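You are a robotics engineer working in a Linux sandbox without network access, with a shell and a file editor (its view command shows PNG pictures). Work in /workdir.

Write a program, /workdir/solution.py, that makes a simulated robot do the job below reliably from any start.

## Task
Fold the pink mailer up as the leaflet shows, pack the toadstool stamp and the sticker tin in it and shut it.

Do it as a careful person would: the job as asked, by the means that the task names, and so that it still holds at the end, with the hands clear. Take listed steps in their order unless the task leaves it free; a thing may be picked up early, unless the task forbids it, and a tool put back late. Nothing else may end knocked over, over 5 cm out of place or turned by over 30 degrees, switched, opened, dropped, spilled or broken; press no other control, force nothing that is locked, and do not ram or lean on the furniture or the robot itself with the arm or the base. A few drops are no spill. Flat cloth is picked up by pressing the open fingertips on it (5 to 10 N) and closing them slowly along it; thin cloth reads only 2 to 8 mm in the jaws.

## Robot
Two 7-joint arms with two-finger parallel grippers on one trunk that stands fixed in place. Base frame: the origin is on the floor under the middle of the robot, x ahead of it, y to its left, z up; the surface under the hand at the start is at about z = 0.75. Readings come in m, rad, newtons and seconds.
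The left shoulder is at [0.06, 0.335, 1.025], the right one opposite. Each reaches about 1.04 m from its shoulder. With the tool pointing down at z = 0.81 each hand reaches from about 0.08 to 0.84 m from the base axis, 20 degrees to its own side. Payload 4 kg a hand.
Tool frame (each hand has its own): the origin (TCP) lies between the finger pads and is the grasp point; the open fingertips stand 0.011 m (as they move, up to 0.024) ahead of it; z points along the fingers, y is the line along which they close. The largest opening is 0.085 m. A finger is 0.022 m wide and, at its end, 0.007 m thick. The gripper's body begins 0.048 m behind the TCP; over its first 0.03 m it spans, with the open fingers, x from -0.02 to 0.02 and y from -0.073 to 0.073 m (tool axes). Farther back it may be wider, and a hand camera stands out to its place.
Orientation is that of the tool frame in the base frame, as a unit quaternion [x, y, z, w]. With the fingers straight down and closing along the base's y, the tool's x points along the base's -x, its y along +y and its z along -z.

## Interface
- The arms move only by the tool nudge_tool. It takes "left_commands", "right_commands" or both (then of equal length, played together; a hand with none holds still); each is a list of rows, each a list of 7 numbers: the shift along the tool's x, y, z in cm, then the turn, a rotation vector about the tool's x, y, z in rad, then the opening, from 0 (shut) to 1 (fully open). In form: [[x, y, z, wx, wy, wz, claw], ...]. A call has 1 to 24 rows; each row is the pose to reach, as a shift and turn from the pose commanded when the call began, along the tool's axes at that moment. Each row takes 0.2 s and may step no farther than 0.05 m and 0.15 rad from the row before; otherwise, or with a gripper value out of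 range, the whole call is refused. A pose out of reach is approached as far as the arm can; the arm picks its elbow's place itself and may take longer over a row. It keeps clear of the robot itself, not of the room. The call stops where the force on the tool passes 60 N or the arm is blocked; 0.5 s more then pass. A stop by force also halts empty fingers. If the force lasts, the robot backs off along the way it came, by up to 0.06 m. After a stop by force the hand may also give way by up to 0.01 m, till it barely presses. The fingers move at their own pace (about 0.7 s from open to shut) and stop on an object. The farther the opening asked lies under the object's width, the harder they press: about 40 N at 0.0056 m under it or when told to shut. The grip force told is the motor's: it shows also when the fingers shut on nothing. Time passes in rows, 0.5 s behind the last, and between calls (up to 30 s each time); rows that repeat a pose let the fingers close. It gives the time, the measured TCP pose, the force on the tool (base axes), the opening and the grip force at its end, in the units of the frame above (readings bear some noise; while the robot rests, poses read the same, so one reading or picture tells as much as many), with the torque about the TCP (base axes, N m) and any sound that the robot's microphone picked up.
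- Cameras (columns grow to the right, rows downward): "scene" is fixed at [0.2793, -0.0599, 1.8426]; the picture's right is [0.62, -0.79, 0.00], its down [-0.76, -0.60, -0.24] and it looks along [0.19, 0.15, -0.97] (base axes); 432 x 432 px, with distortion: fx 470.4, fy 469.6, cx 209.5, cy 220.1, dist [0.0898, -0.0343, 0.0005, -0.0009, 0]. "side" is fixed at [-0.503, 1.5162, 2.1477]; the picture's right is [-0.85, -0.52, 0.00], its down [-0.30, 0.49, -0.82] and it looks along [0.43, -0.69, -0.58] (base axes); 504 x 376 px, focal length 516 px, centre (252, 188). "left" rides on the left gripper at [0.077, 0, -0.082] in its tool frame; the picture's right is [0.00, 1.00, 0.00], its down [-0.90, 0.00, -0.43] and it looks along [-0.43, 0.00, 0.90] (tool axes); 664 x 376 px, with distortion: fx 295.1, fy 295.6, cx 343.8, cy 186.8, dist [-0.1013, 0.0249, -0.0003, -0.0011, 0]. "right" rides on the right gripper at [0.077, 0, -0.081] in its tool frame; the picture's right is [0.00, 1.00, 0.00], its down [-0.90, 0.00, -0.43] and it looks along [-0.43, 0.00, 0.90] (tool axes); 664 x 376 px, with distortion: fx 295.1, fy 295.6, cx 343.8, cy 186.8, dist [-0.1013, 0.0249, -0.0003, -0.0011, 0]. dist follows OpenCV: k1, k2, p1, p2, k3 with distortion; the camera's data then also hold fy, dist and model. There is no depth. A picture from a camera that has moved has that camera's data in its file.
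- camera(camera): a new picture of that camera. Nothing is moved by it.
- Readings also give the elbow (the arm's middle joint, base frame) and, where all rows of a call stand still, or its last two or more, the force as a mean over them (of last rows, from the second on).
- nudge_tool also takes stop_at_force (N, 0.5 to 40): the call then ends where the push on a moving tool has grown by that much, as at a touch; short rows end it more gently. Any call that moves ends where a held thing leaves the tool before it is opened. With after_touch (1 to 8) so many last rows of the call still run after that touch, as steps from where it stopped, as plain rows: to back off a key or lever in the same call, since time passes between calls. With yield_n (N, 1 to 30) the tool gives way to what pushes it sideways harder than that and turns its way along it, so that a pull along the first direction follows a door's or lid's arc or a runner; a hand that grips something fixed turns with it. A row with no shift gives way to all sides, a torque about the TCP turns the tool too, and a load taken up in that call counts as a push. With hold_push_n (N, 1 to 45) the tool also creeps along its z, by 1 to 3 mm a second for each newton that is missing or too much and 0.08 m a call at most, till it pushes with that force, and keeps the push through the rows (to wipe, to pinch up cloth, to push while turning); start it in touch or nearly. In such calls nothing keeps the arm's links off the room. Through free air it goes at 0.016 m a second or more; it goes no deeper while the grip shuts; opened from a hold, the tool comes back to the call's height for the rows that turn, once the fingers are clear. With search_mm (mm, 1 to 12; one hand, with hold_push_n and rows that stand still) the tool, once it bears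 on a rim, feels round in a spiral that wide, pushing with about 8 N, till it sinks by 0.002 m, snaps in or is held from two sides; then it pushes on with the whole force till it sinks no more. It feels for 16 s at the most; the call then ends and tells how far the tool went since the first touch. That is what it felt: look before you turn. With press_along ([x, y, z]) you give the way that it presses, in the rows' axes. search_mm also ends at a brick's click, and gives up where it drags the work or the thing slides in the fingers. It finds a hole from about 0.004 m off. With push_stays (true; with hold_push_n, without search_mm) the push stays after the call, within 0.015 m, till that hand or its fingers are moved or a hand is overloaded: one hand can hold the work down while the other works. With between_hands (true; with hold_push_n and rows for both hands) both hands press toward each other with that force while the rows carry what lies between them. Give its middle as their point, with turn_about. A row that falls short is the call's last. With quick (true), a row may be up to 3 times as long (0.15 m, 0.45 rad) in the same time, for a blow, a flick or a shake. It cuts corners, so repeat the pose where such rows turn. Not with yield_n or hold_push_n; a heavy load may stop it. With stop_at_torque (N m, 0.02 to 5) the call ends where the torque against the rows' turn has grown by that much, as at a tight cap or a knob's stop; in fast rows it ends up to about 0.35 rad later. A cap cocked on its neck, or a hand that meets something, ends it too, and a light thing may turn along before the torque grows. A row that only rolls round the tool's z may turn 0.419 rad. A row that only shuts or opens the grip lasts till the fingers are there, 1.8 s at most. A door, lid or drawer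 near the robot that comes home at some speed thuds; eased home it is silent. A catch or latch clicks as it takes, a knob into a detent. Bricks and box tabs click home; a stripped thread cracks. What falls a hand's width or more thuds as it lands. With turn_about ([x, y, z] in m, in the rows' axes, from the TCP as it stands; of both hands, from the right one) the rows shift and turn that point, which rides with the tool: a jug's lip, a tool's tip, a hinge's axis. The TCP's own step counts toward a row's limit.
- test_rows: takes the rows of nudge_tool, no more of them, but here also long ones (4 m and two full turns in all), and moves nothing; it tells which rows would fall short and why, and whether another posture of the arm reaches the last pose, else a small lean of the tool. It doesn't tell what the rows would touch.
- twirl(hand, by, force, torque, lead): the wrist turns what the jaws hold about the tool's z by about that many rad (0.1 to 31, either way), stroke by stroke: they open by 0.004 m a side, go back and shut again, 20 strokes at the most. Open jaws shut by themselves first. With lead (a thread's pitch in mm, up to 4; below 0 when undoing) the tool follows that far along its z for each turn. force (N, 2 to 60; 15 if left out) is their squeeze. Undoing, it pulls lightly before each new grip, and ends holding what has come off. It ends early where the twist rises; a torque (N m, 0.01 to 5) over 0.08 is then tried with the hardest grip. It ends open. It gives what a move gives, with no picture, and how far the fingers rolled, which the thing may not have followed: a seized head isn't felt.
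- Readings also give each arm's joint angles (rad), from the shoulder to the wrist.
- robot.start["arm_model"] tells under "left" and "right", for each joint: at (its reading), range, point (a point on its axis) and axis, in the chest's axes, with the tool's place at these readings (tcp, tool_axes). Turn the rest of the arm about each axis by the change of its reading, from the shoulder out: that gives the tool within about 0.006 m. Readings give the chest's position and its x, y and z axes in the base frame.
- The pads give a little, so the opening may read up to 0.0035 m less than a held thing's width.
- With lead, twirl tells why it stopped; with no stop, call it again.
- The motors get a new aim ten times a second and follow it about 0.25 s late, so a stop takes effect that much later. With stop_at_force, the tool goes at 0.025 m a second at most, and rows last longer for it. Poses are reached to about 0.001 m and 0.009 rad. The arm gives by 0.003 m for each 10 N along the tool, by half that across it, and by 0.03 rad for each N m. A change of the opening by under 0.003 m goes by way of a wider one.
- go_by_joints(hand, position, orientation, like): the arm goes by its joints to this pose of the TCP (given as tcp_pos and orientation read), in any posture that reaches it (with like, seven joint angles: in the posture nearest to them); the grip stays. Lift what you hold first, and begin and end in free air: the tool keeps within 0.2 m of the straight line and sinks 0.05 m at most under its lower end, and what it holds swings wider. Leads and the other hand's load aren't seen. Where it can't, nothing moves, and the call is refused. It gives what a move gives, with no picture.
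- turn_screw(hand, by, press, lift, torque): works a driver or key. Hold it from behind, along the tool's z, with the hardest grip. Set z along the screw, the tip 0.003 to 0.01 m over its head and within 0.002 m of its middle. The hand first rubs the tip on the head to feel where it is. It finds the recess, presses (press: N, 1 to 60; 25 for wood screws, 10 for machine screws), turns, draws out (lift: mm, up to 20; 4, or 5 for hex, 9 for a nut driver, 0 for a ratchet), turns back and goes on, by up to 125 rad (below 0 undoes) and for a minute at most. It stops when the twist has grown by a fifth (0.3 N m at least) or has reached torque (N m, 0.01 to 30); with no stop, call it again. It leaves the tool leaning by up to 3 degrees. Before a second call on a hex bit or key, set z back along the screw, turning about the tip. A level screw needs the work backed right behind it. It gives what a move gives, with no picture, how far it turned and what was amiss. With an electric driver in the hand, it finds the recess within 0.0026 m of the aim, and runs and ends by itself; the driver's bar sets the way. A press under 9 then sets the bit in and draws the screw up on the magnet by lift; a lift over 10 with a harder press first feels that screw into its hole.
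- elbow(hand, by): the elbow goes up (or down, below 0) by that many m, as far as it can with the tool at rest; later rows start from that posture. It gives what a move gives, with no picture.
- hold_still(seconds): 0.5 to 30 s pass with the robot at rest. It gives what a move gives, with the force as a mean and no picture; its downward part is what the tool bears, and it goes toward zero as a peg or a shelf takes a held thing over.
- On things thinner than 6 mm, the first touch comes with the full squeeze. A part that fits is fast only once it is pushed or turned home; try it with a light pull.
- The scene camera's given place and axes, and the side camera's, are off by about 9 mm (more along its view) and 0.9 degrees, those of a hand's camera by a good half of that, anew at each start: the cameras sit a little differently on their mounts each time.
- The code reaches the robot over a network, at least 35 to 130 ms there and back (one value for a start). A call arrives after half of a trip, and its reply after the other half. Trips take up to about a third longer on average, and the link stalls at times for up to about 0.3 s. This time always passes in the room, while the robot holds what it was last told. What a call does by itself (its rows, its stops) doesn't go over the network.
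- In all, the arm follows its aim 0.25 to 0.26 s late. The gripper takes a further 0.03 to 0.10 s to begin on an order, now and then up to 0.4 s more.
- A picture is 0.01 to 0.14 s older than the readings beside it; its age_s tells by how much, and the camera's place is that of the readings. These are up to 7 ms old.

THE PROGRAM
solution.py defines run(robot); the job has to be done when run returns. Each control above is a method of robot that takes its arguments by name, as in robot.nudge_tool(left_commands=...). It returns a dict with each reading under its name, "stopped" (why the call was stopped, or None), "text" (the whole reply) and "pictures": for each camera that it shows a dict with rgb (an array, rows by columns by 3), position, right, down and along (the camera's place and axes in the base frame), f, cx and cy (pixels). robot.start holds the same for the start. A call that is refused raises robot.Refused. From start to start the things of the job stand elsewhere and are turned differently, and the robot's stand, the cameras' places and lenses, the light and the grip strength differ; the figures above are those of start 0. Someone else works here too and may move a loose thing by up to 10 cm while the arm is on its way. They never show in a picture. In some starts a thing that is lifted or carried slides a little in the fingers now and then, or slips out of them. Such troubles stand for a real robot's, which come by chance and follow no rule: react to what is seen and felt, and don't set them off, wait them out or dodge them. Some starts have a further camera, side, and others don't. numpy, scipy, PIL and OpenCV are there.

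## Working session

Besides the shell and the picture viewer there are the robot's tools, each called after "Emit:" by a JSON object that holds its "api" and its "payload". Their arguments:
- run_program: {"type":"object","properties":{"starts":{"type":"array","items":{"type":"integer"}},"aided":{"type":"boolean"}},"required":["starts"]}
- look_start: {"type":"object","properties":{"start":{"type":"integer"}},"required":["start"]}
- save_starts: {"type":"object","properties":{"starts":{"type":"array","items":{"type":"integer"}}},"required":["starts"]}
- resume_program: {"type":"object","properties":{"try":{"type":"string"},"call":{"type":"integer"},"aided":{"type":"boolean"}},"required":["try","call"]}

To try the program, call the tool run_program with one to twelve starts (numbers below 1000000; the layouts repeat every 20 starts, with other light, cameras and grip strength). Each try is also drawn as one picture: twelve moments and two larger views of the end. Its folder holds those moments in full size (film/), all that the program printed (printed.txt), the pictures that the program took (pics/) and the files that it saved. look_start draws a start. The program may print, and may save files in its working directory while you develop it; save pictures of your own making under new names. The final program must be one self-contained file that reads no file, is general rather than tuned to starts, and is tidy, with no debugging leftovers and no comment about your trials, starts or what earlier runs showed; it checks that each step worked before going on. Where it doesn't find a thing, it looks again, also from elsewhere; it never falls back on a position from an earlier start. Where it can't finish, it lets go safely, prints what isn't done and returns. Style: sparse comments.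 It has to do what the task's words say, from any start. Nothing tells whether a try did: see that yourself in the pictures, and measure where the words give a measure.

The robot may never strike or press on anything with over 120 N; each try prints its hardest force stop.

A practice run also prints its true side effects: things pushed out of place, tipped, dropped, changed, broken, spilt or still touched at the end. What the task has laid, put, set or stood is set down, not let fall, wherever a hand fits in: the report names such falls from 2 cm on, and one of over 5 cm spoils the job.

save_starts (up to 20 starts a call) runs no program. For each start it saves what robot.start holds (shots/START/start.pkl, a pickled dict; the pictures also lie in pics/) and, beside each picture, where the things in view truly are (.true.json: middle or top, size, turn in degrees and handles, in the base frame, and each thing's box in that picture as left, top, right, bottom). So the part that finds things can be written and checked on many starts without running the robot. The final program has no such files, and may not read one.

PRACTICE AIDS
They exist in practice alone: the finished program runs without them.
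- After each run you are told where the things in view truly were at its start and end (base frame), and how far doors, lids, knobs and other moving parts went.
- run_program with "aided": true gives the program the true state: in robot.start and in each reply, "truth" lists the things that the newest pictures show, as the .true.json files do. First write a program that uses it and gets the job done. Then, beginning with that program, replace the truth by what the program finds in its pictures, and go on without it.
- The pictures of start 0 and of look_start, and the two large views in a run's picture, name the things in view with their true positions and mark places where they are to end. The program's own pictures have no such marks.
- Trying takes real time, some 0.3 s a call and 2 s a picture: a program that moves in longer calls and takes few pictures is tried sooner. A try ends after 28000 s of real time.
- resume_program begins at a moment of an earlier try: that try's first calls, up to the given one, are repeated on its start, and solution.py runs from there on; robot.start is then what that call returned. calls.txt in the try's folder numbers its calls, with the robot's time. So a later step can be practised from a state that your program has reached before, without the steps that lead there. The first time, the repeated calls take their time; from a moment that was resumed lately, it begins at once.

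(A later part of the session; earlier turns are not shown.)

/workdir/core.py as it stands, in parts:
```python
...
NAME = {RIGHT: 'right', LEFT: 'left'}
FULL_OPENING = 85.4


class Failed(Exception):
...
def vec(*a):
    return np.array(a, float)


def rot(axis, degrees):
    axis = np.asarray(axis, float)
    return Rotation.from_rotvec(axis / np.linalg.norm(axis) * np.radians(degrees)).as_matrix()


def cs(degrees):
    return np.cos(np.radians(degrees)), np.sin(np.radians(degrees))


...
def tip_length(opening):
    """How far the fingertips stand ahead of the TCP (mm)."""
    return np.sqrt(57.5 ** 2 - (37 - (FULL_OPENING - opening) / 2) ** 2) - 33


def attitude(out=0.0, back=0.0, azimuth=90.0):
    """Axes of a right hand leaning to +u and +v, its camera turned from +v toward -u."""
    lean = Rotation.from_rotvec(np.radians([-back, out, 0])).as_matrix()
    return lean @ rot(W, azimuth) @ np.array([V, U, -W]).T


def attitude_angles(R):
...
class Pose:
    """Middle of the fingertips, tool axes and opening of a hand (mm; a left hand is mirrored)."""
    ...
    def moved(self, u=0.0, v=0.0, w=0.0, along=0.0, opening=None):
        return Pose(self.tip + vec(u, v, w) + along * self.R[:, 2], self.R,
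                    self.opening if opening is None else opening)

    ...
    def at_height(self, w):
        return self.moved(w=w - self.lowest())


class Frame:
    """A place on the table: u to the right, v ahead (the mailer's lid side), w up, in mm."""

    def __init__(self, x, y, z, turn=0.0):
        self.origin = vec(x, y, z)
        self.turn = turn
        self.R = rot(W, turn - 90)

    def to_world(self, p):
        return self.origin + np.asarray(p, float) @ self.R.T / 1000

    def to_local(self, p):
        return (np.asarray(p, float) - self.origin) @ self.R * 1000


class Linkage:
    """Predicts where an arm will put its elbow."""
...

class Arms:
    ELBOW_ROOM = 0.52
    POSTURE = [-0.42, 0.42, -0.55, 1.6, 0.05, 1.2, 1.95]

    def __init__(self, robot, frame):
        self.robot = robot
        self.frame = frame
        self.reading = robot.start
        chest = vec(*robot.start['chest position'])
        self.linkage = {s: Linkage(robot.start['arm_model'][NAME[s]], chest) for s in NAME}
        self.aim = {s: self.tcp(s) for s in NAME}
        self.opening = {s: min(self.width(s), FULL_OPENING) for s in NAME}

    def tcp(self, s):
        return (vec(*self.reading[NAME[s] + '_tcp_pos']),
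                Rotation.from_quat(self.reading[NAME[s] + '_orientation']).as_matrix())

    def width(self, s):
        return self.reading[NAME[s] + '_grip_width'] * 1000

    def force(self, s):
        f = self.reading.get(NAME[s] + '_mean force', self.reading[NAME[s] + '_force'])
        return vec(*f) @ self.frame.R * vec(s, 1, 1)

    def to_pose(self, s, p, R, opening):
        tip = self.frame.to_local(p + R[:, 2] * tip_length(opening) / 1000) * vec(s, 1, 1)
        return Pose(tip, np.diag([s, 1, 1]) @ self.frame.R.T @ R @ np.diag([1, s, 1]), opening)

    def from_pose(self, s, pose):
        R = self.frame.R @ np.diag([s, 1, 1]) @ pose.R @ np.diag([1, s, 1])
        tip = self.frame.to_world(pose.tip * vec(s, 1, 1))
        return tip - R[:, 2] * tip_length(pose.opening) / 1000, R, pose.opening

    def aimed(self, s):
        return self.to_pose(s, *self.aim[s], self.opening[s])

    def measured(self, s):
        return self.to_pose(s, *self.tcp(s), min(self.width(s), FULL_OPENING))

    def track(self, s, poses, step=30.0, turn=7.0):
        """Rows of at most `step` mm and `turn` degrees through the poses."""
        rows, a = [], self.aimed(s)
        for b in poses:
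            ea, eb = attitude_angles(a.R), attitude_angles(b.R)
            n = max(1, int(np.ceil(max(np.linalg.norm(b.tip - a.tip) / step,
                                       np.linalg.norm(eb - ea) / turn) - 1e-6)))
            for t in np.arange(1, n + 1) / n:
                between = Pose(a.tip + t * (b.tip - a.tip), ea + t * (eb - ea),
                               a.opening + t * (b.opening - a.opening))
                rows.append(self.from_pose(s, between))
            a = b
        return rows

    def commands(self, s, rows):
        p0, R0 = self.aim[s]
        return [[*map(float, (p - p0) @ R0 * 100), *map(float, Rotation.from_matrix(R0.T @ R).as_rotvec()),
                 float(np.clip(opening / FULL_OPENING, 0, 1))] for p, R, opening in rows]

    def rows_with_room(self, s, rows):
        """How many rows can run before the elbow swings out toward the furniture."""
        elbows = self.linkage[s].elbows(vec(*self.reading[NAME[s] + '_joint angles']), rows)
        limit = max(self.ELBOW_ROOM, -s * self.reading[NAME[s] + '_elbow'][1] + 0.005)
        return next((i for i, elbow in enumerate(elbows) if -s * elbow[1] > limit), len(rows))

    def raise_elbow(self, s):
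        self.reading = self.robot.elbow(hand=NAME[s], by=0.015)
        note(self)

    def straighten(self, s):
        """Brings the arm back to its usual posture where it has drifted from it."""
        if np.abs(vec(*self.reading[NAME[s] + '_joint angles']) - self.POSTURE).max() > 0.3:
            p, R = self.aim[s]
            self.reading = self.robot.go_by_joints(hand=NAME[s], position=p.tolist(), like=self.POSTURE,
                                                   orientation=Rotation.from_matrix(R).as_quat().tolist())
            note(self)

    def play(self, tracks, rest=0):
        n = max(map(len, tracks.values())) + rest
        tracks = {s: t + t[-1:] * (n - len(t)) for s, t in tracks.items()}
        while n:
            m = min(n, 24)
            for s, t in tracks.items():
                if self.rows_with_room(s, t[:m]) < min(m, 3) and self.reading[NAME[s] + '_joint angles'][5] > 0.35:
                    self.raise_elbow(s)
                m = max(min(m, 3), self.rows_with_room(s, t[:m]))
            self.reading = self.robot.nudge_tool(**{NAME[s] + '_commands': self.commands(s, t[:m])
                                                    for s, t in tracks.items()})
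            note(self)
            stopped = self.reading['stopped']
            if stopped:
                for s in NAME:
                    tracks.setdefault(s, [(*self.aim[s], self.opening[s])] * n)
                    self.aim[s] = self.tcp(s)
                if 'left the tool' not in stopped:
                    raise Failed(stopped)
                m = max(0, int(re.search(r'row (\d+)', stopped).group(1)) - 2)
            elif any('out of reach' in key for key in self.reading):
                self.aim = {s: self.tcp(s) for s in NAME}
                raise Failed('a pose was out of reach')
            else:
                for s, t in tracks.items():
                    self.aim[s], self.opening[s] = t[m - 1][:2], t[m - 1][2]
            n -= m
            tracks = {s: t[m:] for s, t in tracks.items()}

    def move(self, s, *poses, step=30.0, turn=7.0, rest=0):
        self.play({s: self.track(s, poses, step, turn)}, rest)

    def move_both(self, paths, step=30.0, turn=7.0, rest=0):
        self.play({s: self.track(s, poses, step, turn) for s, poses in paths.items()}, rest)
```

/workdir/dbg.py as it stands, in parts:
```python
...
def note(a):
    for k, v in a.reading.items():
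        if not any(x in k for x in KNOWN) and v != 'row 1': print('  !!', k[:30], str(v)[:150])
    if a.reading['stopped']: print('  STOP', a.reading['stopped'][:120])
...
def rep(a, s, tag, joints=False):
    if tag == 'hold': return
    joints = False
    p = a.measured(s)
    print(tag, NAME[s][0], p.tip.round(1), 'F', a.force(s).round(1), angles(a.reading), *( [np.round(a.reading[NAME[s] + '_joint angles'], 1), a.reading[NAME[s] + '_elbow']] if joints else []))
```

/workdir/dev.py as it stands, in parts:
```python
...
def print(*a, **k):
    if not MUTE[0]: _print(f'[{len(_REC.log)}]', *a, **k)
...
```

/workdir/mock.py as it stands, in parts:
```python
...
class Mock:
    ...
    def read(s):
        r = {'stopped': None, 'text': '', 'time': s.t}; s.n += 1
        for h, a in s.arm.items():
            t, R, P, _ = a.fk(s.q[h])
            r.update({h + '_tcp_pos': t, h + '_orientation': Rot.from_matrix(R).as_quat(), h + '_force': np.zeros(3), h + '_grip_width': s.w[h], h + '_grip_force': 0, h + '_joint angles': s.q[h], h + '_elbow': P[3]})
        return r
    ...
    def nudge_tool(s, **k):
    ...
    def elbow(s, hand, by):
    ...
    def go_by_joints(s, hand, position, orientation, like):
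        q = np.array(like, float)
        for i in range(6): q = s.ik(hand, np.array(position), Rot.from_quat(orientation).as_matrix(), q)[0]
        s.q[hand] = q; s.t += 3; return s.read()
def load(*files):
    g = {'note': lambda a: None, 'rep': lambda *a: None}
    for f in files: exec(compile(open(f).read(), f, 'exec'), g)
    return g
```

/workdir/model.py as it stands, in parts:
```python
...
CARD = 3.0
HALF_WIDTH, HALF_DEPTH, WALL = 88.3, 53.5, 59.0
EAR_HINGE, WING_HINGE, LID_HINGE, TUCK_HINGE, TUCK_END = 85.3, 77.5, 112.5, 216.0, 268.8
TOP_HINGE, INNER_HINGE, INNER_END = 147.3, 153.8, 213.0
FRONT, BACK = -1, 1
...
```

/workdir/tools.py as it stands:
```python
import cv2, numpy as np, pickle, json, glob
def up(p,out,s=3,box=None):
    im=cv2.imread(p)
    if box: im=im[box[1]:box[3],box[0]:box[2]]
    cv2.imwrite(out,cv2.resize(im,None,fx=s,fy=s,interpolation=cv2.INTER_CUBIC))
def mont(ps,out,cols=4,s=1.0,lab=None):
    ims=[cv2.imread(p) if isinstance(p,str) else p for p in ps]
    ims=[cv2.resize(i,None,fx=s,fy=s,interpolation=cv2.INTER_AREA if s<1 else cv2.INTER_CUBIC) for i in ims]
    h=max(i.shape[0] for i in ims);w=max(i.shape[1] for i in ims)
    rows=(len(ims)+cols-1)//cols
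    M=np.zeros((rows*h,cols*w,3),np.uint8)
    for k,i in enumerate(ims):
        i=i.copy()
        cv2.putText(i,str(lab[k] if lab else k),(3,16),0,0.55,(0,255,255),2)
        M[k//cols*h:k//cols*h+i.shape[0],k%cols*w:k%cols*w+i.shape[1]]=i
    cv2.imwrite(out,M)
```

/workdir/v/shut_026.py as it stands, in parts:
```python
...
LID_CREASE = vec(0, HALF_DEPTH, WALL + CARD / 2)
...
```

View /workdir/v/a.png

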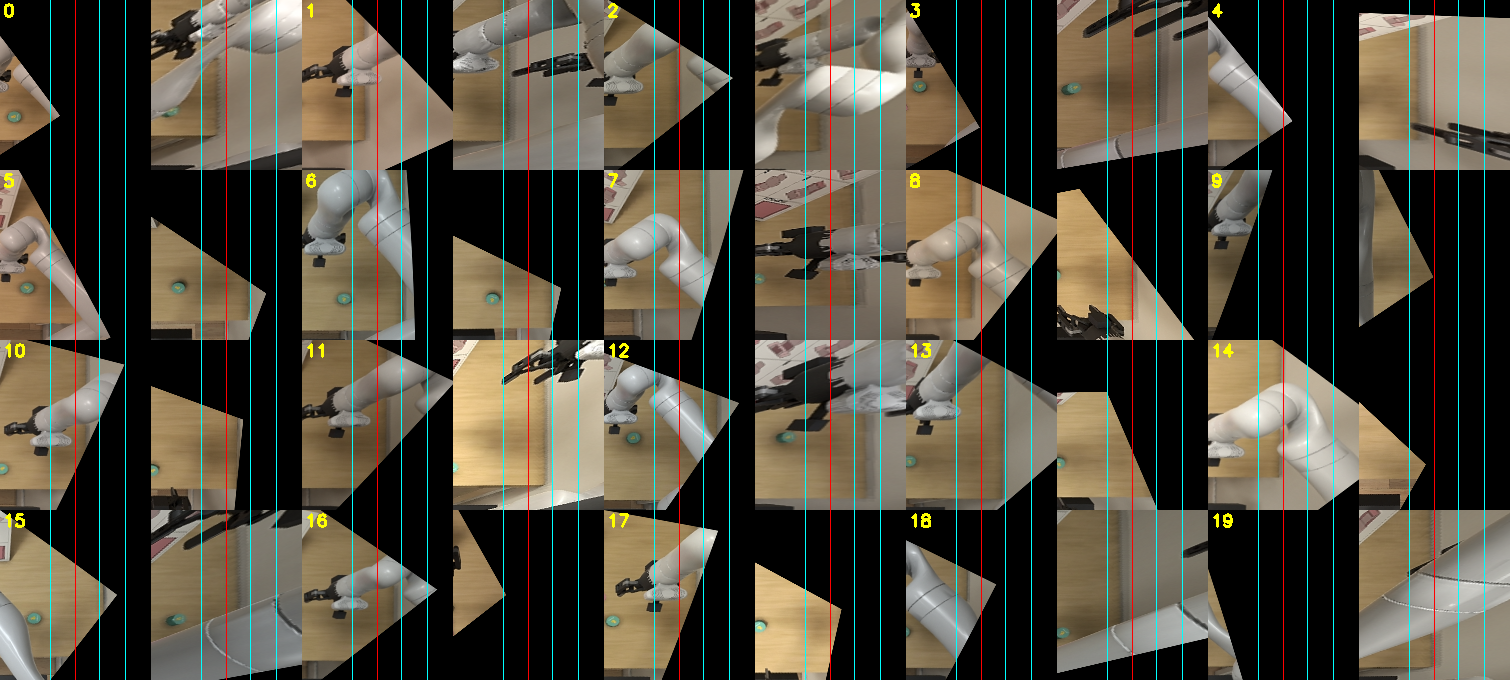

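```bash
cd /workdir && python3 - <<'EOF'
import pickle,numpy as np
from tools import *
for i in range(20):
    s=pickle.load(open(f'shots/{i}/start.pkl','rb')); print(i,s['right_elbow'],s['right_tcp_pos'],s['chest position'],np.round(s['chest axes'][0],4),np.round(s['chest axes'][2],4))
mont([f'shots/{i}/pics/000_side.png' for i in (1,4,18,0)]+[f'shots/{i}/pics/000_right.png' for i in (1,4)],'v/a.png',2,1.0)
EOF
grep -l "blocked\|force" runs/*/printed.txt; grep -h STOP runs/01[6-9]*/printed.txt runs/02*/printed.txt | sort | uniq -c
```

```text
0 [0.2663, -0.353, 1.3908] [0.5168, -0.1676, 1.0325] [-0.0, -0.0001, 1.0248] [1.e+00 4.e-04 0.e+00] [0. 0. 1.]
1 [0.2711, -0.3958, 1.381] [0.507, -0.1955, 1.0201] [-0.0, 0.0001, 1.0247] [1.e+00 4.e-04 0.e+00] [0. 0. 1.]
2 [0.2061, -0.3055, 1.4173] [0.4477, -0.1046, 1.0812] [0.0001, -0.0001, 1.0247] [1. 0. 0.] [0. 0. 1.]
3 [0.2916, -0.4655, 1.3484] [0.5509, -0.2998, 0.9864] [-0.0001, 0.0002, 1.0245] [1. 0. 0.] [0. 0. 1.]
4 [0.2986, -0.2799, 1.3642] [0.5372, -0.0814, 0.9933] [-0.0, -0.0001, 1.0247] [1. 0. 0.] [0. 0. 1.]
5 [0.2351, -0.4659, 1.3821] [0.4753, -0.2637, 1.0367] [0.0, 0.0001, 1.0248] [1.e+00 4.e-04 0.e+00] [0. 0. 1.]
6 [0.2265, -0.4364, 1.3966] [0.4815, -0.2523, 1.0722] [0.0, 0.0, 1.0247] [1.e+00 4.e-04 0.e+00] [0. 0. 1.]
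7 [0.2547, -0.4234, 1.3853] [0.495, -0.2252, 1.02] [-0.0001, -0.0001, 1.0249] [1. 0. 0.] [0. 0. 1.]
8 [0.2535, -0.421, 1.3913] [0.4906, -0.2335, 0.9887] [0.0002, -0.0001, 1.0248] [1.e+00 4.e-04 0.e+00] [0. 0. 1.]
9 [0.273, -0.3582, 1.3848] [0.5172, -0.1671, 1.0157] [0.0001, 0.0001, 1.0248] [1.e+00 4.e-04 0.e+00] [0. 0. 1.]
10 [0.2353, -0.5006, 1.3652] [0.4643, -0.2826, 1.0448] [-0.0001, 0.0002, 1.0249] [1.e+00 4.e-04 0.e+00] [0. 0. 1.]
11 [0.251, -0.3966, 1.3971] [0.5006, -0.2118, 1.0445] [-0.0001, -0.0, 1.0248] [1.e+00 4.e-04 0.e+00] [0. 0. 1.]
12 [0.2474, -0.3999, 1.3977] [0.4994, -0.215, 1.0485] [-0.0001, 0.0, 1.0249] [1.e+00 4.e-04 0.e+00] [0. 0. 1.]
13 [0.1857, -0.3515, 1.4238] [0.432, -0.1568, 1.0758] [0.0, 0.0, 1.0247] [1.e+00 4.e-04 0.e+00] [0. 0. 1.]
14 [0.1931, -0.345, 1.4247] [0.4357, -0.147, 1.0882] [0.0001, 0.0001, 1.0248] [1. 0. 0.] [0. 0. 1.]
15 [0.1763, -0.3568, 1.4273] [0.4264, -0.1724, 1.081] [-0.0, 0.0, 1.0247] [1. 0. 0.] [0. 0. 1.]
16 [0.258, -0.4791, 1.3674] [0.4801, -0.255, 1.0338] [0.0001, 0.0001, 1.0249] [1.e+00 4.e-04 0.e+00] [0. 0. 1.]
17 [0.2368, -0.4848, 1.3764] [0.4702, -0.2727, 1.0531] [0.0, -0.0002, 1.0247] [1.e+00 4.e-04 0.e+00] [0. 0. 1.]
18 [0.2009, -0.3332, 1.4197] [0.4399, -0.1344, 1.0574] [0.0, 0.0001, 1.0249] [1.e+00 4.e-04 0.e+00] [0. 0. 1.]
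19 [0.1723, -0.2207, 1.416] [0.3762, 0.0105, 1.0402] [0.0001, 0.0001, 1.0249] [1.e+00 4.e-04 0.e+00] [0. 0. 1.]
runs/002_start5/printed.txt
runs/003_start5/printed.txt
runs/005_start5/printed.txt
runs/016_start5/printed.txt
runs/018_start5/printed.txt
      1 [12]   STOP stopped in row 9 (right hand): the arm was blocked (upper arm on something outside); the commanded pose is now the measu
      1 [186]   STOP stopped in row 4 (right hand): the held thing left the tool; the commanded pose is now the measured one
      1 [210]   STOP stopped in row 4 (left hand): the held thing left the tool; the commanded pose is now the measured one
      1 [32]   STOP stopped in row 20 (right hand): the force on the tool passed its limit at 80 N (the readings are from after the stop); t
      1 [33]   STOP stopped in row 4 (right hand): the held thing left the tool; the commanded pose is now the measured one
```

View /workdir/v/a.png

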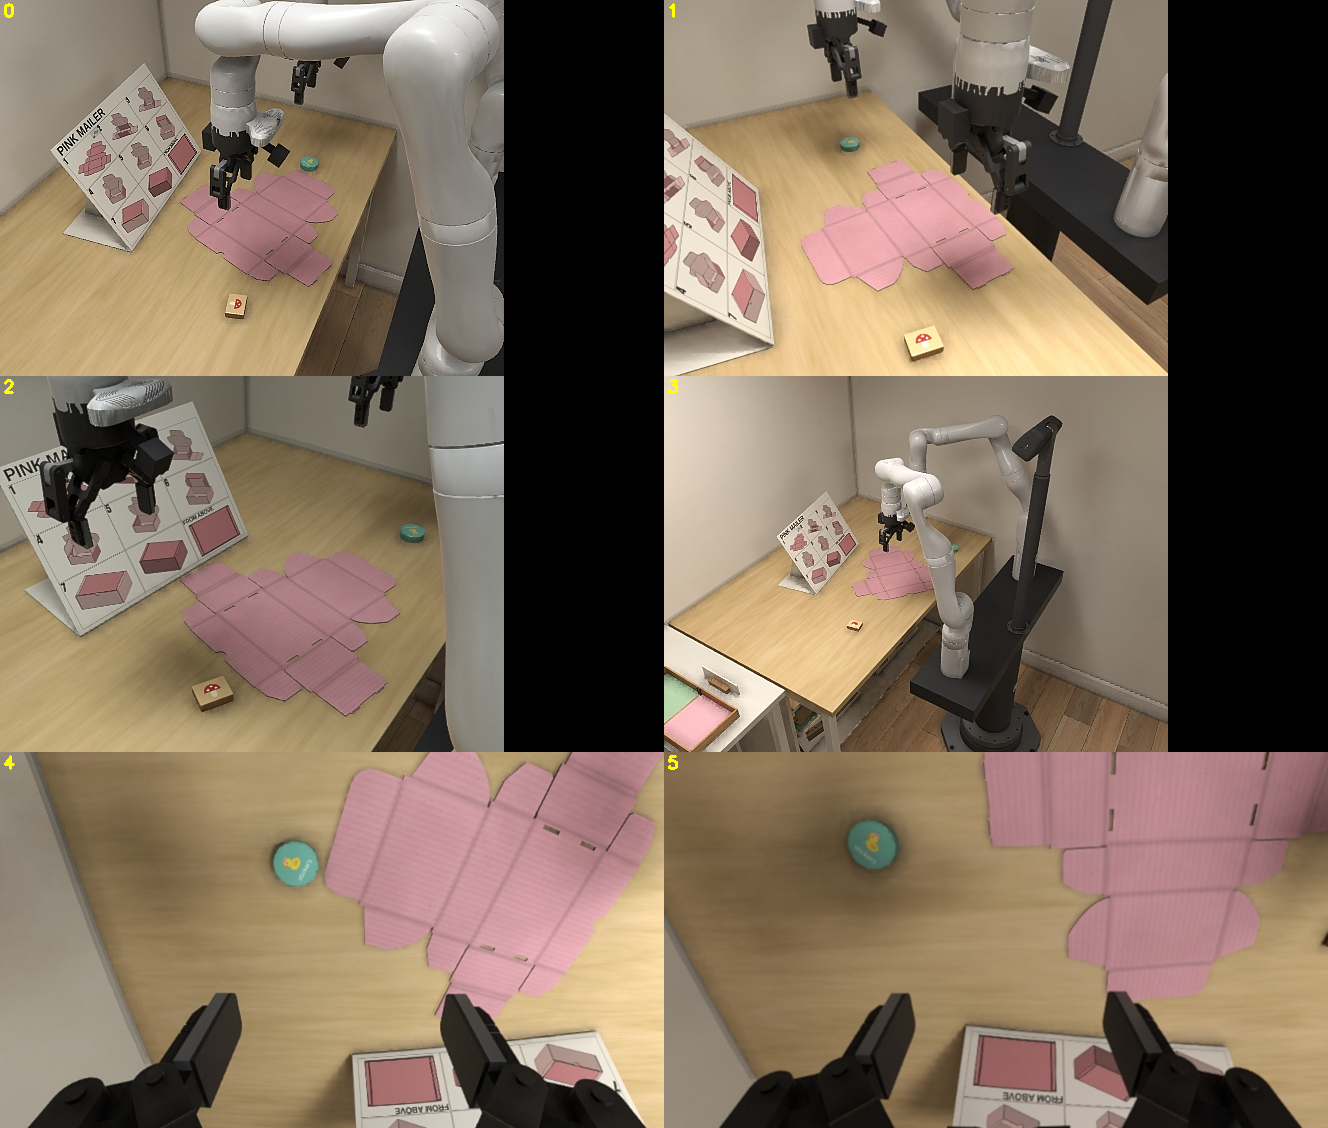

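```bash
cd /workdir && python3 - <<'EOF'
s=open('core.py').read()
a=s.index('class Arms:')
s=s[:a]+'''class Arms:
    ELBOW_ROOM = 0.45
    POSTURE = [-0.05, 0.6, -0.2, 1.2, 0.0, 1.5, 2.6]

    def __init__(self, robot, frame, watch):
        self.robot = robot
        self.frame = frame
        self.watch = watch
        self.reading = robot.start
        self.sounds = ''
        chest = vec(*robot.start['chest position'])
        self.linkage = {s: Linkage(robot.start['arm_model'][NAME[s]], chest) for s in NAME}
        self.aim = {s: self.tcp(s) for s in NAME}
        self.opening = {s: min(self.width(s), FULL_OPENING) for s in NAME}

    def tcp(self, s):
        return (vec(*self.reading[NAME[s] + '_tcp_pos']),
                Rotation.from_quat(self.reading[NAME[s] + '_orientation']).as_matrix())

    def joints(self, s):
        return vec(*self.reading[NAME[s] + '_joint angles'])

    def width(self, s):
        return self.reading[NAME[s] + '_grip_width'] * 1000

    def force(self, s):
        f = self.reading.get(NAME[s] + '_mean force', self.reading[NAME[s] + '_force'])
        return vec(*f) @ self.frame.R * vec(s, 1, 1)

    def to_pose(self, s, p, R, opening):
        tip = self.frame.to_local(p + R[:, 2] * tip_length(opening) / 1000) * vec(s, 1, 1)
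        return Pose(tip, np.diag([s, 1, 1]) @ self.frame.R.T @ R @ np.diag([1, s, 1]), opening)

    def from_pose(self, s, pose):
        R = self.frame.R @ np.diag([s, 1, 1]) @ pose.R @ np.diag([1, s, 1])
        tip = self.frame.to_world(pose.tip * vec(s, 1, 1))
        return tip - R[:, 2] * tip_length(pose.opening) / 1000, R, pose.opening

    def aimed(self, s):
        return self.to_pose(s, *self.aim[s], self.opening[s])

    def measured(self, s):
        return self.to_pose(s, *self.tcp(s), min(self.width(s), FULL_OPENING))

    def track(self, s, poses, step, turn):
        """Rows of at most `step` mm and `turn` degrees through the poses."""
        def angles(pose):
            return attitude_angles(rot(W, s * self.frame.turn) @ pose.R)

        rows, a = [], self.aimed(s)
        for b in poses:
            ea, eb = angles(a), angles(b)
            n = max(1, int(np.ceil(max(np.linalg.norm(b.tip - a.tip) / step,
                                       np.linalg.norm(eb - ea) / turn) - 1e-6)))
            for t in np.arange(1, n + 1) / n:
                R = rot(W, -s * self.frame.turn) @ attitude(*(ea + t * (eb - ea)))
                between = Pose(a.tip + t * (b.tip - a.tip), R, a.opening + t * (b.opening - a.opening))
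                rows.append(self.from_pose(s, between))
            a = b
        return rows

    def commands(self, s, rows):
        p0, R0 = self.aim[s]
        return [[*map(float, (p - p0) @ R0 * 100), *map(float, Rotation.from_matrix(R0.T @ R).as_rotvec()),
                 float(np.clip(opening / FULL_OPENING, 0, 1))] for p, R, opening in rows]

    def rows_with_room(self, s, rows):
        """How many rows can run before the elbow swings out toward the furniture."""
        elbows = self.linkage[s].elbows(self.joints(s), rows)
        limit = max(self.ELBOW_ROOM, -s * self.reading[NAME[s] + '_elbow'][1] + 0.005)
        return next((i for i, elbow in enumerate(elbows) if -s * elbow[1] > limit), len(rows))

    def straighten(self, s):
        """Brings the arm back to its usual posture where it has drifted from it."""
        if np.abs(self.joints(s) - self.POSTURE)[[0, 2, 4]].max() > 0.25:
            p, R = self.aim[s]
            self.reading = self.robot.go_by_joints(hand=NAME[s], position=p.tolist(), like=self.POSTURE,
                                                   orientation=Rotation.from_matrix(R).as_quat().tolist())
            note(self)

    def play(self, tracks, rest=0, carrying=False, **options):
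        n = max(map(len, tracks.values())) + rest
        tracks = {s: t + t[-1:] * (n - len(t)) for s, t in tracks.items()}
        while n:
            m = min(n, 24)
            for s, t in tracks.items():
                if self.rows_with_room(s, t[:m]) < min(m, 3) and self.joints(s)[5] > 0.35:
                    self.reading = self.robot.elbow(hand=NAME[s], by=0.015)
                m = max(min(m, 3), self.rows_with_room(s, t[:m]))
            self.reading = self.robot.nudge_tool(**{NAME[s] + '_commands': self.commands(s, t[:m])
                                                    for s, t in tracks.items()}, **options)
            self.sounds += str(self.reading.get('heard', ''))
            note(self)
            stopped = self.reading['stopped']
            if stopped:
                for s in NAME:
                    tracks.setdefault(s, [(*self.aim[s], self.opening[s])] * n)
                    self.aim[s] = self.tcp(s)
                if carrying or 'left the tool' not in stopped:
                    raise Failed(stopped)
                m = max(0, int(re.search(r'row (\\d+)', stopped).group(1)) - 2)
            elif any('out of reach' in key for key in self.reading):
                self.aim = {s: self.tcp(s) for s in NAME}
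                raise Failed('a pose was out of reach')
            else:
                for s, t in tracks.items():
                    self.aim[s], self.opening[s] = t[m - 1][:2], t[m - 1][2]
            n -= m
            tracks = {s: t[m:] for s, t in tracks.items()}

    def move(self, s, *poses, **options):
        self.move_both({s: poses}, **options)

    def move_both(self, paths, step=30.0, turn=7.0, **options):
        self.play({s: self.track(s, poses, step, turn) for s, poses in paths.items()}, **options)

    def approach(self, poses, distance=100.0):
        """Comes down on the mailer, after a last look that it is still in its place."""
        self.move_both({s: [pose.moved(along=-distance)] for s, pose in poses.items()})
        self.watch()
        self.move_both({s: [pose] for s, pose in poses.items()}, step=11)

    def carry(self, poses, goal):
        """Keeps the hands' poses while the frame slides to the goal."""
        start, tracks = self.frame, {s: [] for s in poses}
        n = int(np.linalg.norm(goal.origin - start.origin) * 70 + abs(goal.turn - start.turn) / 7) + 1
        for t in np.arange(1, n + 1) / n:
            self.frame = Frame(*(start.origin + t * (goal.origin - start.origin)),
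                               start.turn + t * (goal.turn - start.turn))
            for s, pose in poses.items():
                tracks[s].append(self.from_pose(s, pose))
        self.play(tracks, rest=2)
'''
s=s.replace("FULL_OPENING = 85.4\n","FULL_OPENING = 85.4\nTABLE = 0.75\n")
s=s.replace('''    def __init__(self, x, y, z, turn=0.0):
        self.origin = vec(x, y, z)''','''    def __init__(self, x, y, turn=0.0):
        self.origin = vec(x, y, TABLE)''')
s=s.replace("Frame(*(start.origin + t * (goal.origin - start.origin)),","Frame(*(start.origin + t * (goal.origin - start.origin))[:2],")
open('core.py','w').write(s)
EOF
cat > steps.py <<'EOF'


LOOKING = Pose((235, 10, 245), (17, 11, 168))


def stand_by(arms, x, y):
    """Both hands go up beside the place, from where their cameras see it."""
    arms.frame = Frame(np.clip(x, 0.42, 0.54), np.clip(y, -0.03, 0.06))
    arms.move_both({s: [arms.aimed(s).moved(w=max(0, 170 - arms.aimed(s).tip[2]) / 2), LOOKING] for s in NAME},
                   step=42, turn=8)
    for s in NAME:
        arms.straighten(s)


def withdraw(arms, hands=NAME):
    """Loosens the fingers and draws them straight back."""
    paths = {}
    for s in hands:
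        pose = arms.measured(s)
        if pose.tip[2] < 225:
            pose = pose.moved(along=-2, opening=min(pose.opening + 14, FULL_OPENING))
            paths[s] = [pose] * 4 + [pose.moved(along=-np.clip(150 - pose.tip[2], 60, 110))]
    if paths:
        arms.move_both(paths, step=15)


def slide_flat(arms, goal):
    """Slides the flat blank with a fingertip in each notch between ear and wing."""
    def notches(u, v, w):
        return {s: Pose((u, v, w), (0, 0, 110 - s * (arms.frame.turn + middle))) for s in NAME}

    middle = (goal.turn - arms.frame.turn) / 2
    arms.approach(notches(140, 129, 18))
    arms.move_both({s: [notches(140, 129, -0.5)[s], notches(114, 120.5, -0.5)[s]] for s in NAME}, step=6, rest=2); rep(arms, 1, 'notch'); rep(arms, -1, 'notch')
    middle = -middle
    leaving = {s: arms.aimed(s) for s in NAME}
    arms.carry(leaving, goal); rep(arms, 1, 'slid')
    arms.move_both({s: [pose.moved(u=9, v=2.5), pose.moved(u=9, v=2.5, w=60)] for s, pose in leaving.items()})


def slide_standing(arms, s, goal, angle):
    """Slides the mailer by its upright lid."""
    at = BACK_FLAP.point(angle, BACK_FLAP.length - 25)
    grip = Pose(at + vec(25, 0, -3), rot(U, angle - 90) @ attitude(25, 0, 90), FULL_OPENING)
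    arms.move(s, grip.moved(u=120, along=-70))
    arms.approach({s: grip}, 60)
    grip = grip.moved(opening=0)
    arms.move(s, grip, rest=4); rep(arms, s, f'grip {arms.width(s):.1f}')
    arms.carry({s: grip}, goal); rep(arms, s, 'slid')
    arms.move(s, grip.moved(opening=60), rest=3)
    arms.move(s, grip.moved(along=-50, opening=60), grip.moved(u=150, along=-60))


def press(arms, s, pose, force):
    """Presses straight down from a pose that just touches."""
    arms.approach({s: pose.moved(along=-15)}, 95)
    pose = pose.moved(*pose.R[:2, 2] * -force / 4, -1.5 - force / 3)
    arms.move(s, pose, step=5, rest=3)
    for _ in range(3):
        error = arms.force(s) - force * W
        if np.linalg.norm(error[:2]) < 0.1 * force + 0.5 and abs(error[2]) < 0.2 * force:
            break
        pose = pose.moved(*np.clip(error * vec(0.5, 0.5, 0.33), -5, 5))
        arms.move(s, pose, rest=3)
    rep(arms, s, 'held')


def hold(arms, s, u, v, lean, force):
    press(arms, s, Pose((u, v, 0), lean).at_height(CARD), force)


def let_go(arms, s, distance=100.0):
    pose = arms.measured(s)
    pose = Pose(pose.tip + 5 * W, arms.aimed(s).R, arms.opening[s])
    arms.move(s, pose, pose.moved(along=-distance))


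def unpinch(arms, s, opening):
    pose = arms.aimed(s).moved(opening=opening)
    arms.move(s, pose, rest=3)
    arms.move(s, pose.moved(along=-110))


class Flap:
    """Hand poses at a flap that turns up about a crease of the base."""
    GAP = 51.0

    def __init__(self, outward, crease, length, azimuth, lean, push):
        self.n, self.e = outward, np.cross(W, outward)
        self.crease, self.length, self.lean, self.push = crease, length, lean, push
        self.upright = attitude(0, 0, azimuth)

    def point(self, angle, radius, outside=0.0):
        c, s = cs(angle)
        return self.n * (self.crease + radius * c + outside * s) + W * (CARD / 2 + radius * s - outside * c)

    def pose(self, at, lean, margin=0.0, gap=GAP, yaw=0.0, roll=0.0, finger=0):
        """The fingers' side touches `at`, `margin` above their tips."""
        R = rot(self.e, lean) @ rot(W, yaw) @ rot(self.n, roll) @ self.upright
        aside = finger * (gap / 2 + 7) * self.e
        return Pose(at + aside, R, gap, self.upright.T @ (aside - 11 * self.n + margin * W))

    def at_edge(self, radius, yaw, roll):
        return self.pose(self.point(0, radius), 0, yaw=yaw, roll=roll, finger=np.sign(yaw)).at_height(-0.8)

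    def sweep(self, way, gap=GAP):
        """Poses along (angle, radius, lean) marks; the fingers push the edge first, later the face."""
        way = np.array(way, float)
        poses = []
        for angle in np.linspace(way[0, 0], way[-1, 0], int(abs(way[-1, 0] - way[0, 0]) / 6) + 2):
            radius, lean = (np.interp(angle, way[:, 0], way[:, i]) for i in (1, 2))
            if angle + lean < 90:
                poses.append(self.pose(self.point(angle, self.length, CARD / 2), lean, self.length - radius, gap))
            else:
                poses.append(self.pose(self.point(angle, radius, CARD / 2), lean, 0, gap))
        return poses


BACK_FLAP = Flap(V, HALF_DEPTH, TUCK_END - HALF_DEPTH, 180, 35, 4.0)
FRONT_FLAP = Flap(-V, HALF_DEPTH, WALL, 180, 32, 8.0)
SIDE_FLAP = Flap(U, HALF_WIDTH, INNER_END - HALF_WIDTH, 90, 35, 4.0)


def raise_flap(arms, s, flap, upright):
    """One fingertip raises the flat flap's edge by friction, then the other gets under it and stands it up."""
    length = flap.length
    start = flap.at_edge(length + 7, 4, 0)
    arms.move(s, start.moved(w=100), start.moved(w=15))
    arms.move(s, start, step=4, rest=2)
    radius = length - flap.push * 0.6
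    for _ in range(4):
        arms.move(s, flap.at_edge(radius, 4, 0), step=3, rest=3); rep(arms, s, f'in {length - radius:.1f}')
        missing = flap.push - arms.force(s) @ flap.n
        if abs(missing) < 0.2 * flap.push:
            break
        radius -= missing * 0.6
    give = (flap.push - missing) * 0.6
    arms.move(s, *[flap.at_edge(radius - roll / 15, 4, roll) for roll in np.linspace(1, 7.5, 7)],
              *[flap.at_edge(radius - 0.5, yaw, 7.5) for yaw in (2, 0, -2, -4)], rest=2); rep(arms, s, 'yaw')
    path = []
    for height in np.arange(9.5, 23, 1.5):
        level = min(1, (height - 8) / 6)
        lean = min(flap.lean, 2.6 * (height - 8))
        edge = flap.point(np.degrees(np.arcsin(height / length)), radius + give * lean / 70)
        path.append(flap.pose(edge, lean, 8, yaw=4 * (level - 1), roll=7.5 * (1 - level), finger=-1))
    arms.move(s, *path, rest=2); rep(arms, s, 'ramp')
    angles = np.linspace(np.degrees(np.arcsin(25 / length)), 45, int(length / 20) + 4)
    path = flap.sweep([(23, length - 18, flap.lean), (50, length - 20, flap.lean), (upright, length - 20, 25)])
    arms.move(s, *[flap.pose(flap.point(a, length - 2), flap.lean, 8 + a / 5) for a in angles], *path[5:], rest=2); rep(arms, s, 'up')
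    arms.move(s, *path[::-1], path[0].moved(*flap.n * 10), path[0].moved(*flap.n * 10, w=50))


def start_wall(arms, s, e):
    if e == BACK:
        hold(arms, -s, 10, -20, (15, -20, 40), 25)
    else:
        hold(arms, -s, 10, -5, (30, 0, 90), 32)
    raise_flap(arms, s, BACK_FLAP if e == BACK else FRONT_FLAP, 95)
    let_go(arms, -s)


def overfold_wall(arms, s, e, rest):
    """Folds a wall far inward, so that it springs back to about upright."""
    flap = BACK_FLAP if e == BACK else FRONT_FLAP
    length = flap.length
    if e == BACK:
        hold(arms, -s, 134, -25, (40, 0, 60), 20)
        way = [(rest - 12, length - 22, 30), (100, length - 25, 25), (120, 150, 20), (132, 90, 15), (135, 47, 15)]
    else:
        hold(arms, -s, 112, 25, (40, 0, 95), 34)
        way = [(rest - 15, length - 18, 30), (80, length - 14, 25), (135, 47, 0)]
    path = [pose.moved(u=22 * e) for pose in flap.sweep(way, 0)]
    arms.move(s, path[0].moved(*flap.n * 8, along=-40), path[0].moved(*flap.n * 8))
    arms.move(s, *path, step=18, rest=2); rep(arms, s, '135')
    low = flap.pose(flap.point(146, 50, CARD / 2), 0, gap=0).moved(u=10 if e == BACK else -20)
    for depth in (12, 21, 27):
        arms.move(s, low.moved(w=-depth), step=3, rest=2); rep(arms, s, depth)
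        if arms.force(s)[2] > 30:
            break
    back = [pose for pose in path[::-1] if pose.tip @ flap.n < flap.point(60, length) @ flap.n + 11]
    arms.move(s, *back, back[-1].moved(w=80))
    let_go(arms, -s)


class Corner:
    """Poses of the shut fingers as they swing a flap about an upright crease."""

    def __init__(self, u, v, height, way):
        self.crease, self.height, self.way = vec(u, v, 0), height, np.array(way, float)

    def pose(self, angle, back_off=0.0):
        *lean, radius = (np.interp(angle, self.way[:, 0], column) for column in self.way.T[1:])
        R, (c, s), e = attitude(*lean), cs(angle), np.sign(self.crease[1])
        along, push = vec(c, -e * s, 0), vec(-s, -e * c, 0)
        reach = 11 * abs(R[:, 0] @ push) + 7 * abs(R[:, 1] @ push) + CARD / 2 + back_off
        return Pose(self.crease + radius * along - reach * push, R).at_height(self.height)


# Each mark: the flap's angle, the hand's lean outward and backward, its camera's azimuth, the radius.
EARS = {BACK: Corner(EAR_HINGE, HALF_DEPTH + 2.5, 6, [
            (0, 45, 5, 138, 40), (35, 40, -12, 132, 39), (70, 38, -13, 146, 39), (105, 28, -12, 160, 38),
            (145, 18, -17, 165, 36), (170, 14, -20, 165, 36)]),
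        FRONT: Corner(EAR_HINGE, -HALF_DEPTH - 2.5, 6, [
            (0, 5, -18, 180, 39), (45, 16, -13, 195, 39), (90, 24, 0, 180, 39), (135, 12, 9, 160, 38),
            (170, 4, 8, 174, 36)])}
WING = Corner(WING_HINGE, HALF_DEPTH + 5, 96, [
    (0, 35, 10, 140, 38), (45, 35, -4, 140, 38), (90, 30, -8, 160, 38), (135, 20, -16, 165, 38), (180, 14, -20, 165, 38)])


def swing(arms, s, corner, back_off=28.0):
    start = corner.pose(0, back_off)
    arms.move(s, start.moved(along=-80, w=40), start.moved(along=-25))
    arms.move(s, start, step=8)
    arms.move(s, *map(corner.pose, np.arange(0, corner.way[-1, 0] + 1, 10)), rest=2); rep(arms, s, 'swung')
    arms.move(s, *map(corner.pose, np.arange(160, 69, -15)), corner.pose(70).moved(along=-90)); rep(arms, s, 'off')


def fold_ears(arms, s, ends):
    hold(arms, -s, 150, -10, (20, 0, 90), 25)
    for e in ends:
        swing(arms, s, EARS[e])
    let_go(arms, -s)


def start_side(arms, s):
    hold(arms, -s, 15, 0, (22, -2, 90), 22)
    raise_flap(arms, s, SIDE_FLAP, 92)
    let_go(arms, -s, 150)


def hold_ear(arms, s, wall):
    """Pinches a back ear and presses it down, which holds the back wall upright."""
    grip = Pose((86, 26, 32), (0, -3, 180), 28)
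    arms.approach({s: grip})
    grip = grip.moved(opening=0)
    arms.move(s, grip, rest=4); rep(arms, s, f'ear {arms.width(s):.1f}')
    crease, turn = vec(0, HALF_DEPTH, CARD / 2), rot(U, np.clip(87 - wall, 0, 18))
    grip = Pose(crease + turn @ (grip.tip - crease), turn @ grip.R)
    arms.move(s, grip, turn=3, rest=2)
    for _ in range(2):
        grip = grip.moved(*np.clip((arms.force(s) - 12 * W) * vec(0.5, 0.5, 0.4), -5, 5))
        arms.move(s, grip, rest=3); rep(arms, s, 'pressed')


def hold_wall(arms, s, v=-20.0, lean=-10.0):
    """Pinches a finished side wall."""
    grip = Pose((85, v, 32), (0, lean, 180), 36)
    arms.approach({s: grip})
    arms.move(s, grip.moved(opening=0), rest=4)
    arms.move(s, grip.moved(w=-2.5, opening=0), rest=2); rep(arms, s, f'wall {arms.width(s):.1f}')


def right_front_wall(arms, s):
    poke = Pose((40, -60, 42), (0, 0, 150))
    arms.move(s, poke.moved(v=-30, w=70), poke.moved(v=-30))
    arms.move(s, poke, step=8, rest=2); rep(arms, s, 'poke')
    arms.move(s, poke.moved(v=-30), poke.moved(v=-30, w=100))


def roll_side(arms, s, rest):
    """One finger rolls the side over the ears, then the pinch sends its tabs home. Tells if they clicked."""
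    def finger(u, w, edge=-7.0):
        return Pose(vec(u, -3, w) + rot(V, 10) @ U * (33 - edge), (10, -3, 180), 66)

    def rolled(angle):
        c, n = cs(angle)
        return finger(85 - 48 * n + 2 * c, 62 + 48 * c + 2 * n, np.interp(angle, (70, 110), (-7, 0)))

    def pinch(u, opening, w=22):
        return Pose((u, -3, w), (0, -3, 180), opening)

    flap = SIDE_FLAP
    path = [finger(*(flap.point(a, flap.length, CARD / 2) - rot(V, 10) @ W * 16)[::2])
            for a in np.arange(min(rest, 80) - 14, 80, 7)]
    arms.move(s, path[0].moved(u=10, w=70), path[0].moved(u=10))
    arms.move(s, *path, *[finger(*flap.point(a, 108, CARD / 2)[::2]) for a in (84, 92)], rest=2); rep(arms, s, '92')
    arms.sounds = ''
    arms.move(s, *map(rolled, range(12, 145, 12)), rest=2); rep(arms, s, '144')
    for u, opening in ((80, 34), (83, 22), (84, 16), (85, 10), (85, 0)):
        arms.move(s, pinch(u, opening), step=3, rest=3); rep(arms, s, f'shut {arms.width(s):.1f}')
    arms.move(s, pinch(85, 0, 16), step=3, rest=3); rep(arms, s, f'down {arms.width(s):.1f}')
    home = arms.width(s) < 12 and 'click' in arms.sounds
    arms.move(s, pinch(78, 40), step=3, rest=3)
    arms.move(s, pinch(78, 40, 120))
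    return home


def above(arms, s, thing):
    """The open hand over a thing, ready to close across its width."""
    u, v, _ = arms.frame.to_local(thing.place.origin)
    azimuth = 120 if thing.round else (s * (thing.place.turn - arms.frame.turn) + 20) % 180 - 20
    return Pose((s * u, v, 110), (0, 0, azimuth), thing.width + 28)


def pick(arms, s, thing):
    grip = above(arms, s, thing).moved(w=-106)
    arms.move(s, grip.moved(w=24), step=15)
    arms.move(s, grip, stop_at_force=8)
    grip = grip.moved(opening=thing.width - 10)
    arms.move(s, grip, rest=4); rep(arms, s, f'picked {arms.width(s):.1f}')
    if abs(arms.width(s) - thing.width) > 4:
        raise Failed(f'the {thing.name} is not in the fingers')
    arms.move(s, grip.moved(w=12), step=6, carrying=True)


def set_down(arms, s, thing, pose):
    arms.move(s, pose, step=3, rest=2, carrying=True); rep(arms, s, 'set')
    if abs(arms.width(s) - thing.width) > 4:
        raise Failed(f'the {thing.name} has slipped')
    arms.move(s, pose.moved(opening=thing.width + 7), rest=3)
    arms.move(s, pose.moved(w=30, opening=thing.width + 7))


def park(arms, s, thing, place):
    u, v, _ = arms.frame.to_local(place.origin)
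    held = arms.aimed(s)
    pose = Pose((s * u, v, 3), held.R, held.opening)
    arms.move(s, pose.moved(w=13), step=20, carrying=True)
    set_down(arms, s, thing, pose)


def put_inside(arms, s, thing):
    """Carries the thing low to the mailer's side, then over the wall."""
    held = arms.aimed(s)
    down = Pose((14, -2, 3 + CARD), rot(U, 6) @ attitude(0, 0, 180), held.opening)
    beside = Pose((180, -2, 16), (0, 0, 180), held.opening)
    arms.move(s, beside, beside.moved(w=66), down.moved(w=76), down.moved(w=12), step=20, carrying=True)
    set_down(arms, s, thing, down)


def push_aside(arms, s):
    """Moves what lies in the middle of the mailer to this hand's side of it."""
    beside = Pose((-22, -2, 8), (0, -6, 180))
    arms.move(s, arms.aimed(s).moved(opening=0), beside.moved(w=30), beside)
    arms.move(s, beside.moved(u=40), step=8, rest=1); rep(arms, s, 'pushed')
    arms.move(s, beside.moved(u=32), beside.moved(u=32, w=30))


def fold_wing(arms, s):
    hold_wall(arms, -s)
    swing(arms, s, WING, 24)
    unpinch(arms, -s, 36)


def crease_tuck(arms, s):
    """Pinches the tuck flap and turns it about its crease."""
    def grip(angle, opening=0.0):
        crease, turn = BACK_FLAP.point(88 - angle / 20, TUCK_HINGE - HALF_DEPTH), rot(U, angle - 2)
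        return Pose(crease + turn @ vec(12, 0, 22), turn @ attitude(TWIST, 0, 90), opening)

    hold_wall(arms, -s)
    arms.move(s, grip(0, 50).moved(along=-80), grip(0, 50))
    arms.move(s, grip(0), rest=4); rep(arms, s, f'tuck {arms.width(s):.1f}')
    arms.move(s, *map(grip, range(6, 85, 6)), rest=2); rep(arms, s, 84)
    arms.move(s, *map(grip, range(78, 41, -6)), grip(42, 30), rest=3)
    arms.move(s, grip(42, 30).moved(along=-80))
    unpinch(arms, -s, 36)

TWIST = 36

def on_lid(angle, radius):
    return vec(15, HALF_DEPTH, WALL + CARD / 2) + rot(U, angle) @ vec(0, CARD / 2, radius)


def lid_hand(at, lean, gap):
    return Pose(at, rot(U, -lean) @ attitude(35, 0, 90), gap, (-11, 0, 0))


def astride(lid, tuck, lean, radius):
    """One fingertip on the tuck's face, the other on the lid's; the hand leans back by `lean`."""
    out, across = rot(U, lid) @ V, rot(U, -lean) @ V
    edge = on_lid(lid, TUCK_HINGE - LID_HINGE)
    on_tuck = edge - out * CARD / 2 + rot(U, lid + tuck) @ vec(0, CARD / 2, radius)
    gap = (edge - on_tuck) @ out / (across @ out)
    return lid_hand(on_tuck + across * gap / 2, lean, gap)


def shut_lid(arms, s, lid):
    """Pinches the tuck flap inward, lowers it behind the front wall and presses the lid home."""
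    marks = np.array([(-2, 45, 15, 46), (0, 75, 15, 45), (2, 106, 14, 42), (25, 108, -2, 38), (48, 110, -16, 34),
                      (60, 110, -25, 32), (72, 108, -30, 27)], float)
    if lid > 8:
        lid = min(lid, 45)
        marks = np.vstack([marks[:3] + (lid - 2, 0, -0.65 * lid, 0), marks[marks[:, 0] > lid + 2]])
    press(arms, -s, Pose((93, -15, WALL + 3.5), (14, 0, -90)), 18)
    start = astride(*marks[0] - (0, 15, 0, 2)).moved(v=8, opening=44)
    arms.move(s, start.moved(along=-70), start)
    arms.move(s, *[astride(*(a + t * (b - a))) for a, b in zip(marks, marks[1:]) for t in (0, 0.25, 0.5, 0.75)],
              astride(*marks[-1]), rest=2); rep(arms, s, 'in')
    pressing = [lid_hand(on_lid(angle, 80) - rot(U, -lean) @ V * 40, lean, 80)
                for angle, lean in ((73, -28), (80, -20), (88, -12))]
    arms.move(s, pressing[0], step=5, rest=2); rep(arms, s, 'let')
    arms.move(s, *pressing[1:], step=5, rest=2); rep(arms, s, '88')
    top = Pose(on_lid(90, 90), (20, 0, 90), 0, (-11, 0, 0))
    arms.move(s, pressing[-1].moved(w=50), top.moved(w=50), top.moved(w=25))
    arms.move(s, top.moved(w=-4), step=4, rest=3); rep(arms, s, 'home')
    arms.move(s, top.moved(w=80))
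    let_go(arms, -s)
EOF
python3 - <<'EOF'
import numpy as np
exec(open('/workdir/v/core_026.py').read()); exec(open('/workdir/model.py').read()); exec(open('/workdir/v/fold_026.py').read()); exec(open('/workdir/v/shut_026.py').read())
last=astride(72,108,-30,27); finger = last.tip - 11 * last.R[:, 0] + last.R[:, 1] * np.sign(last.R[1, 1]) * last.opening / 2
print(np.linalg.norm((finger - LID_CREASE)[1:]))
EOF
```

```text
71.70980097322145
```

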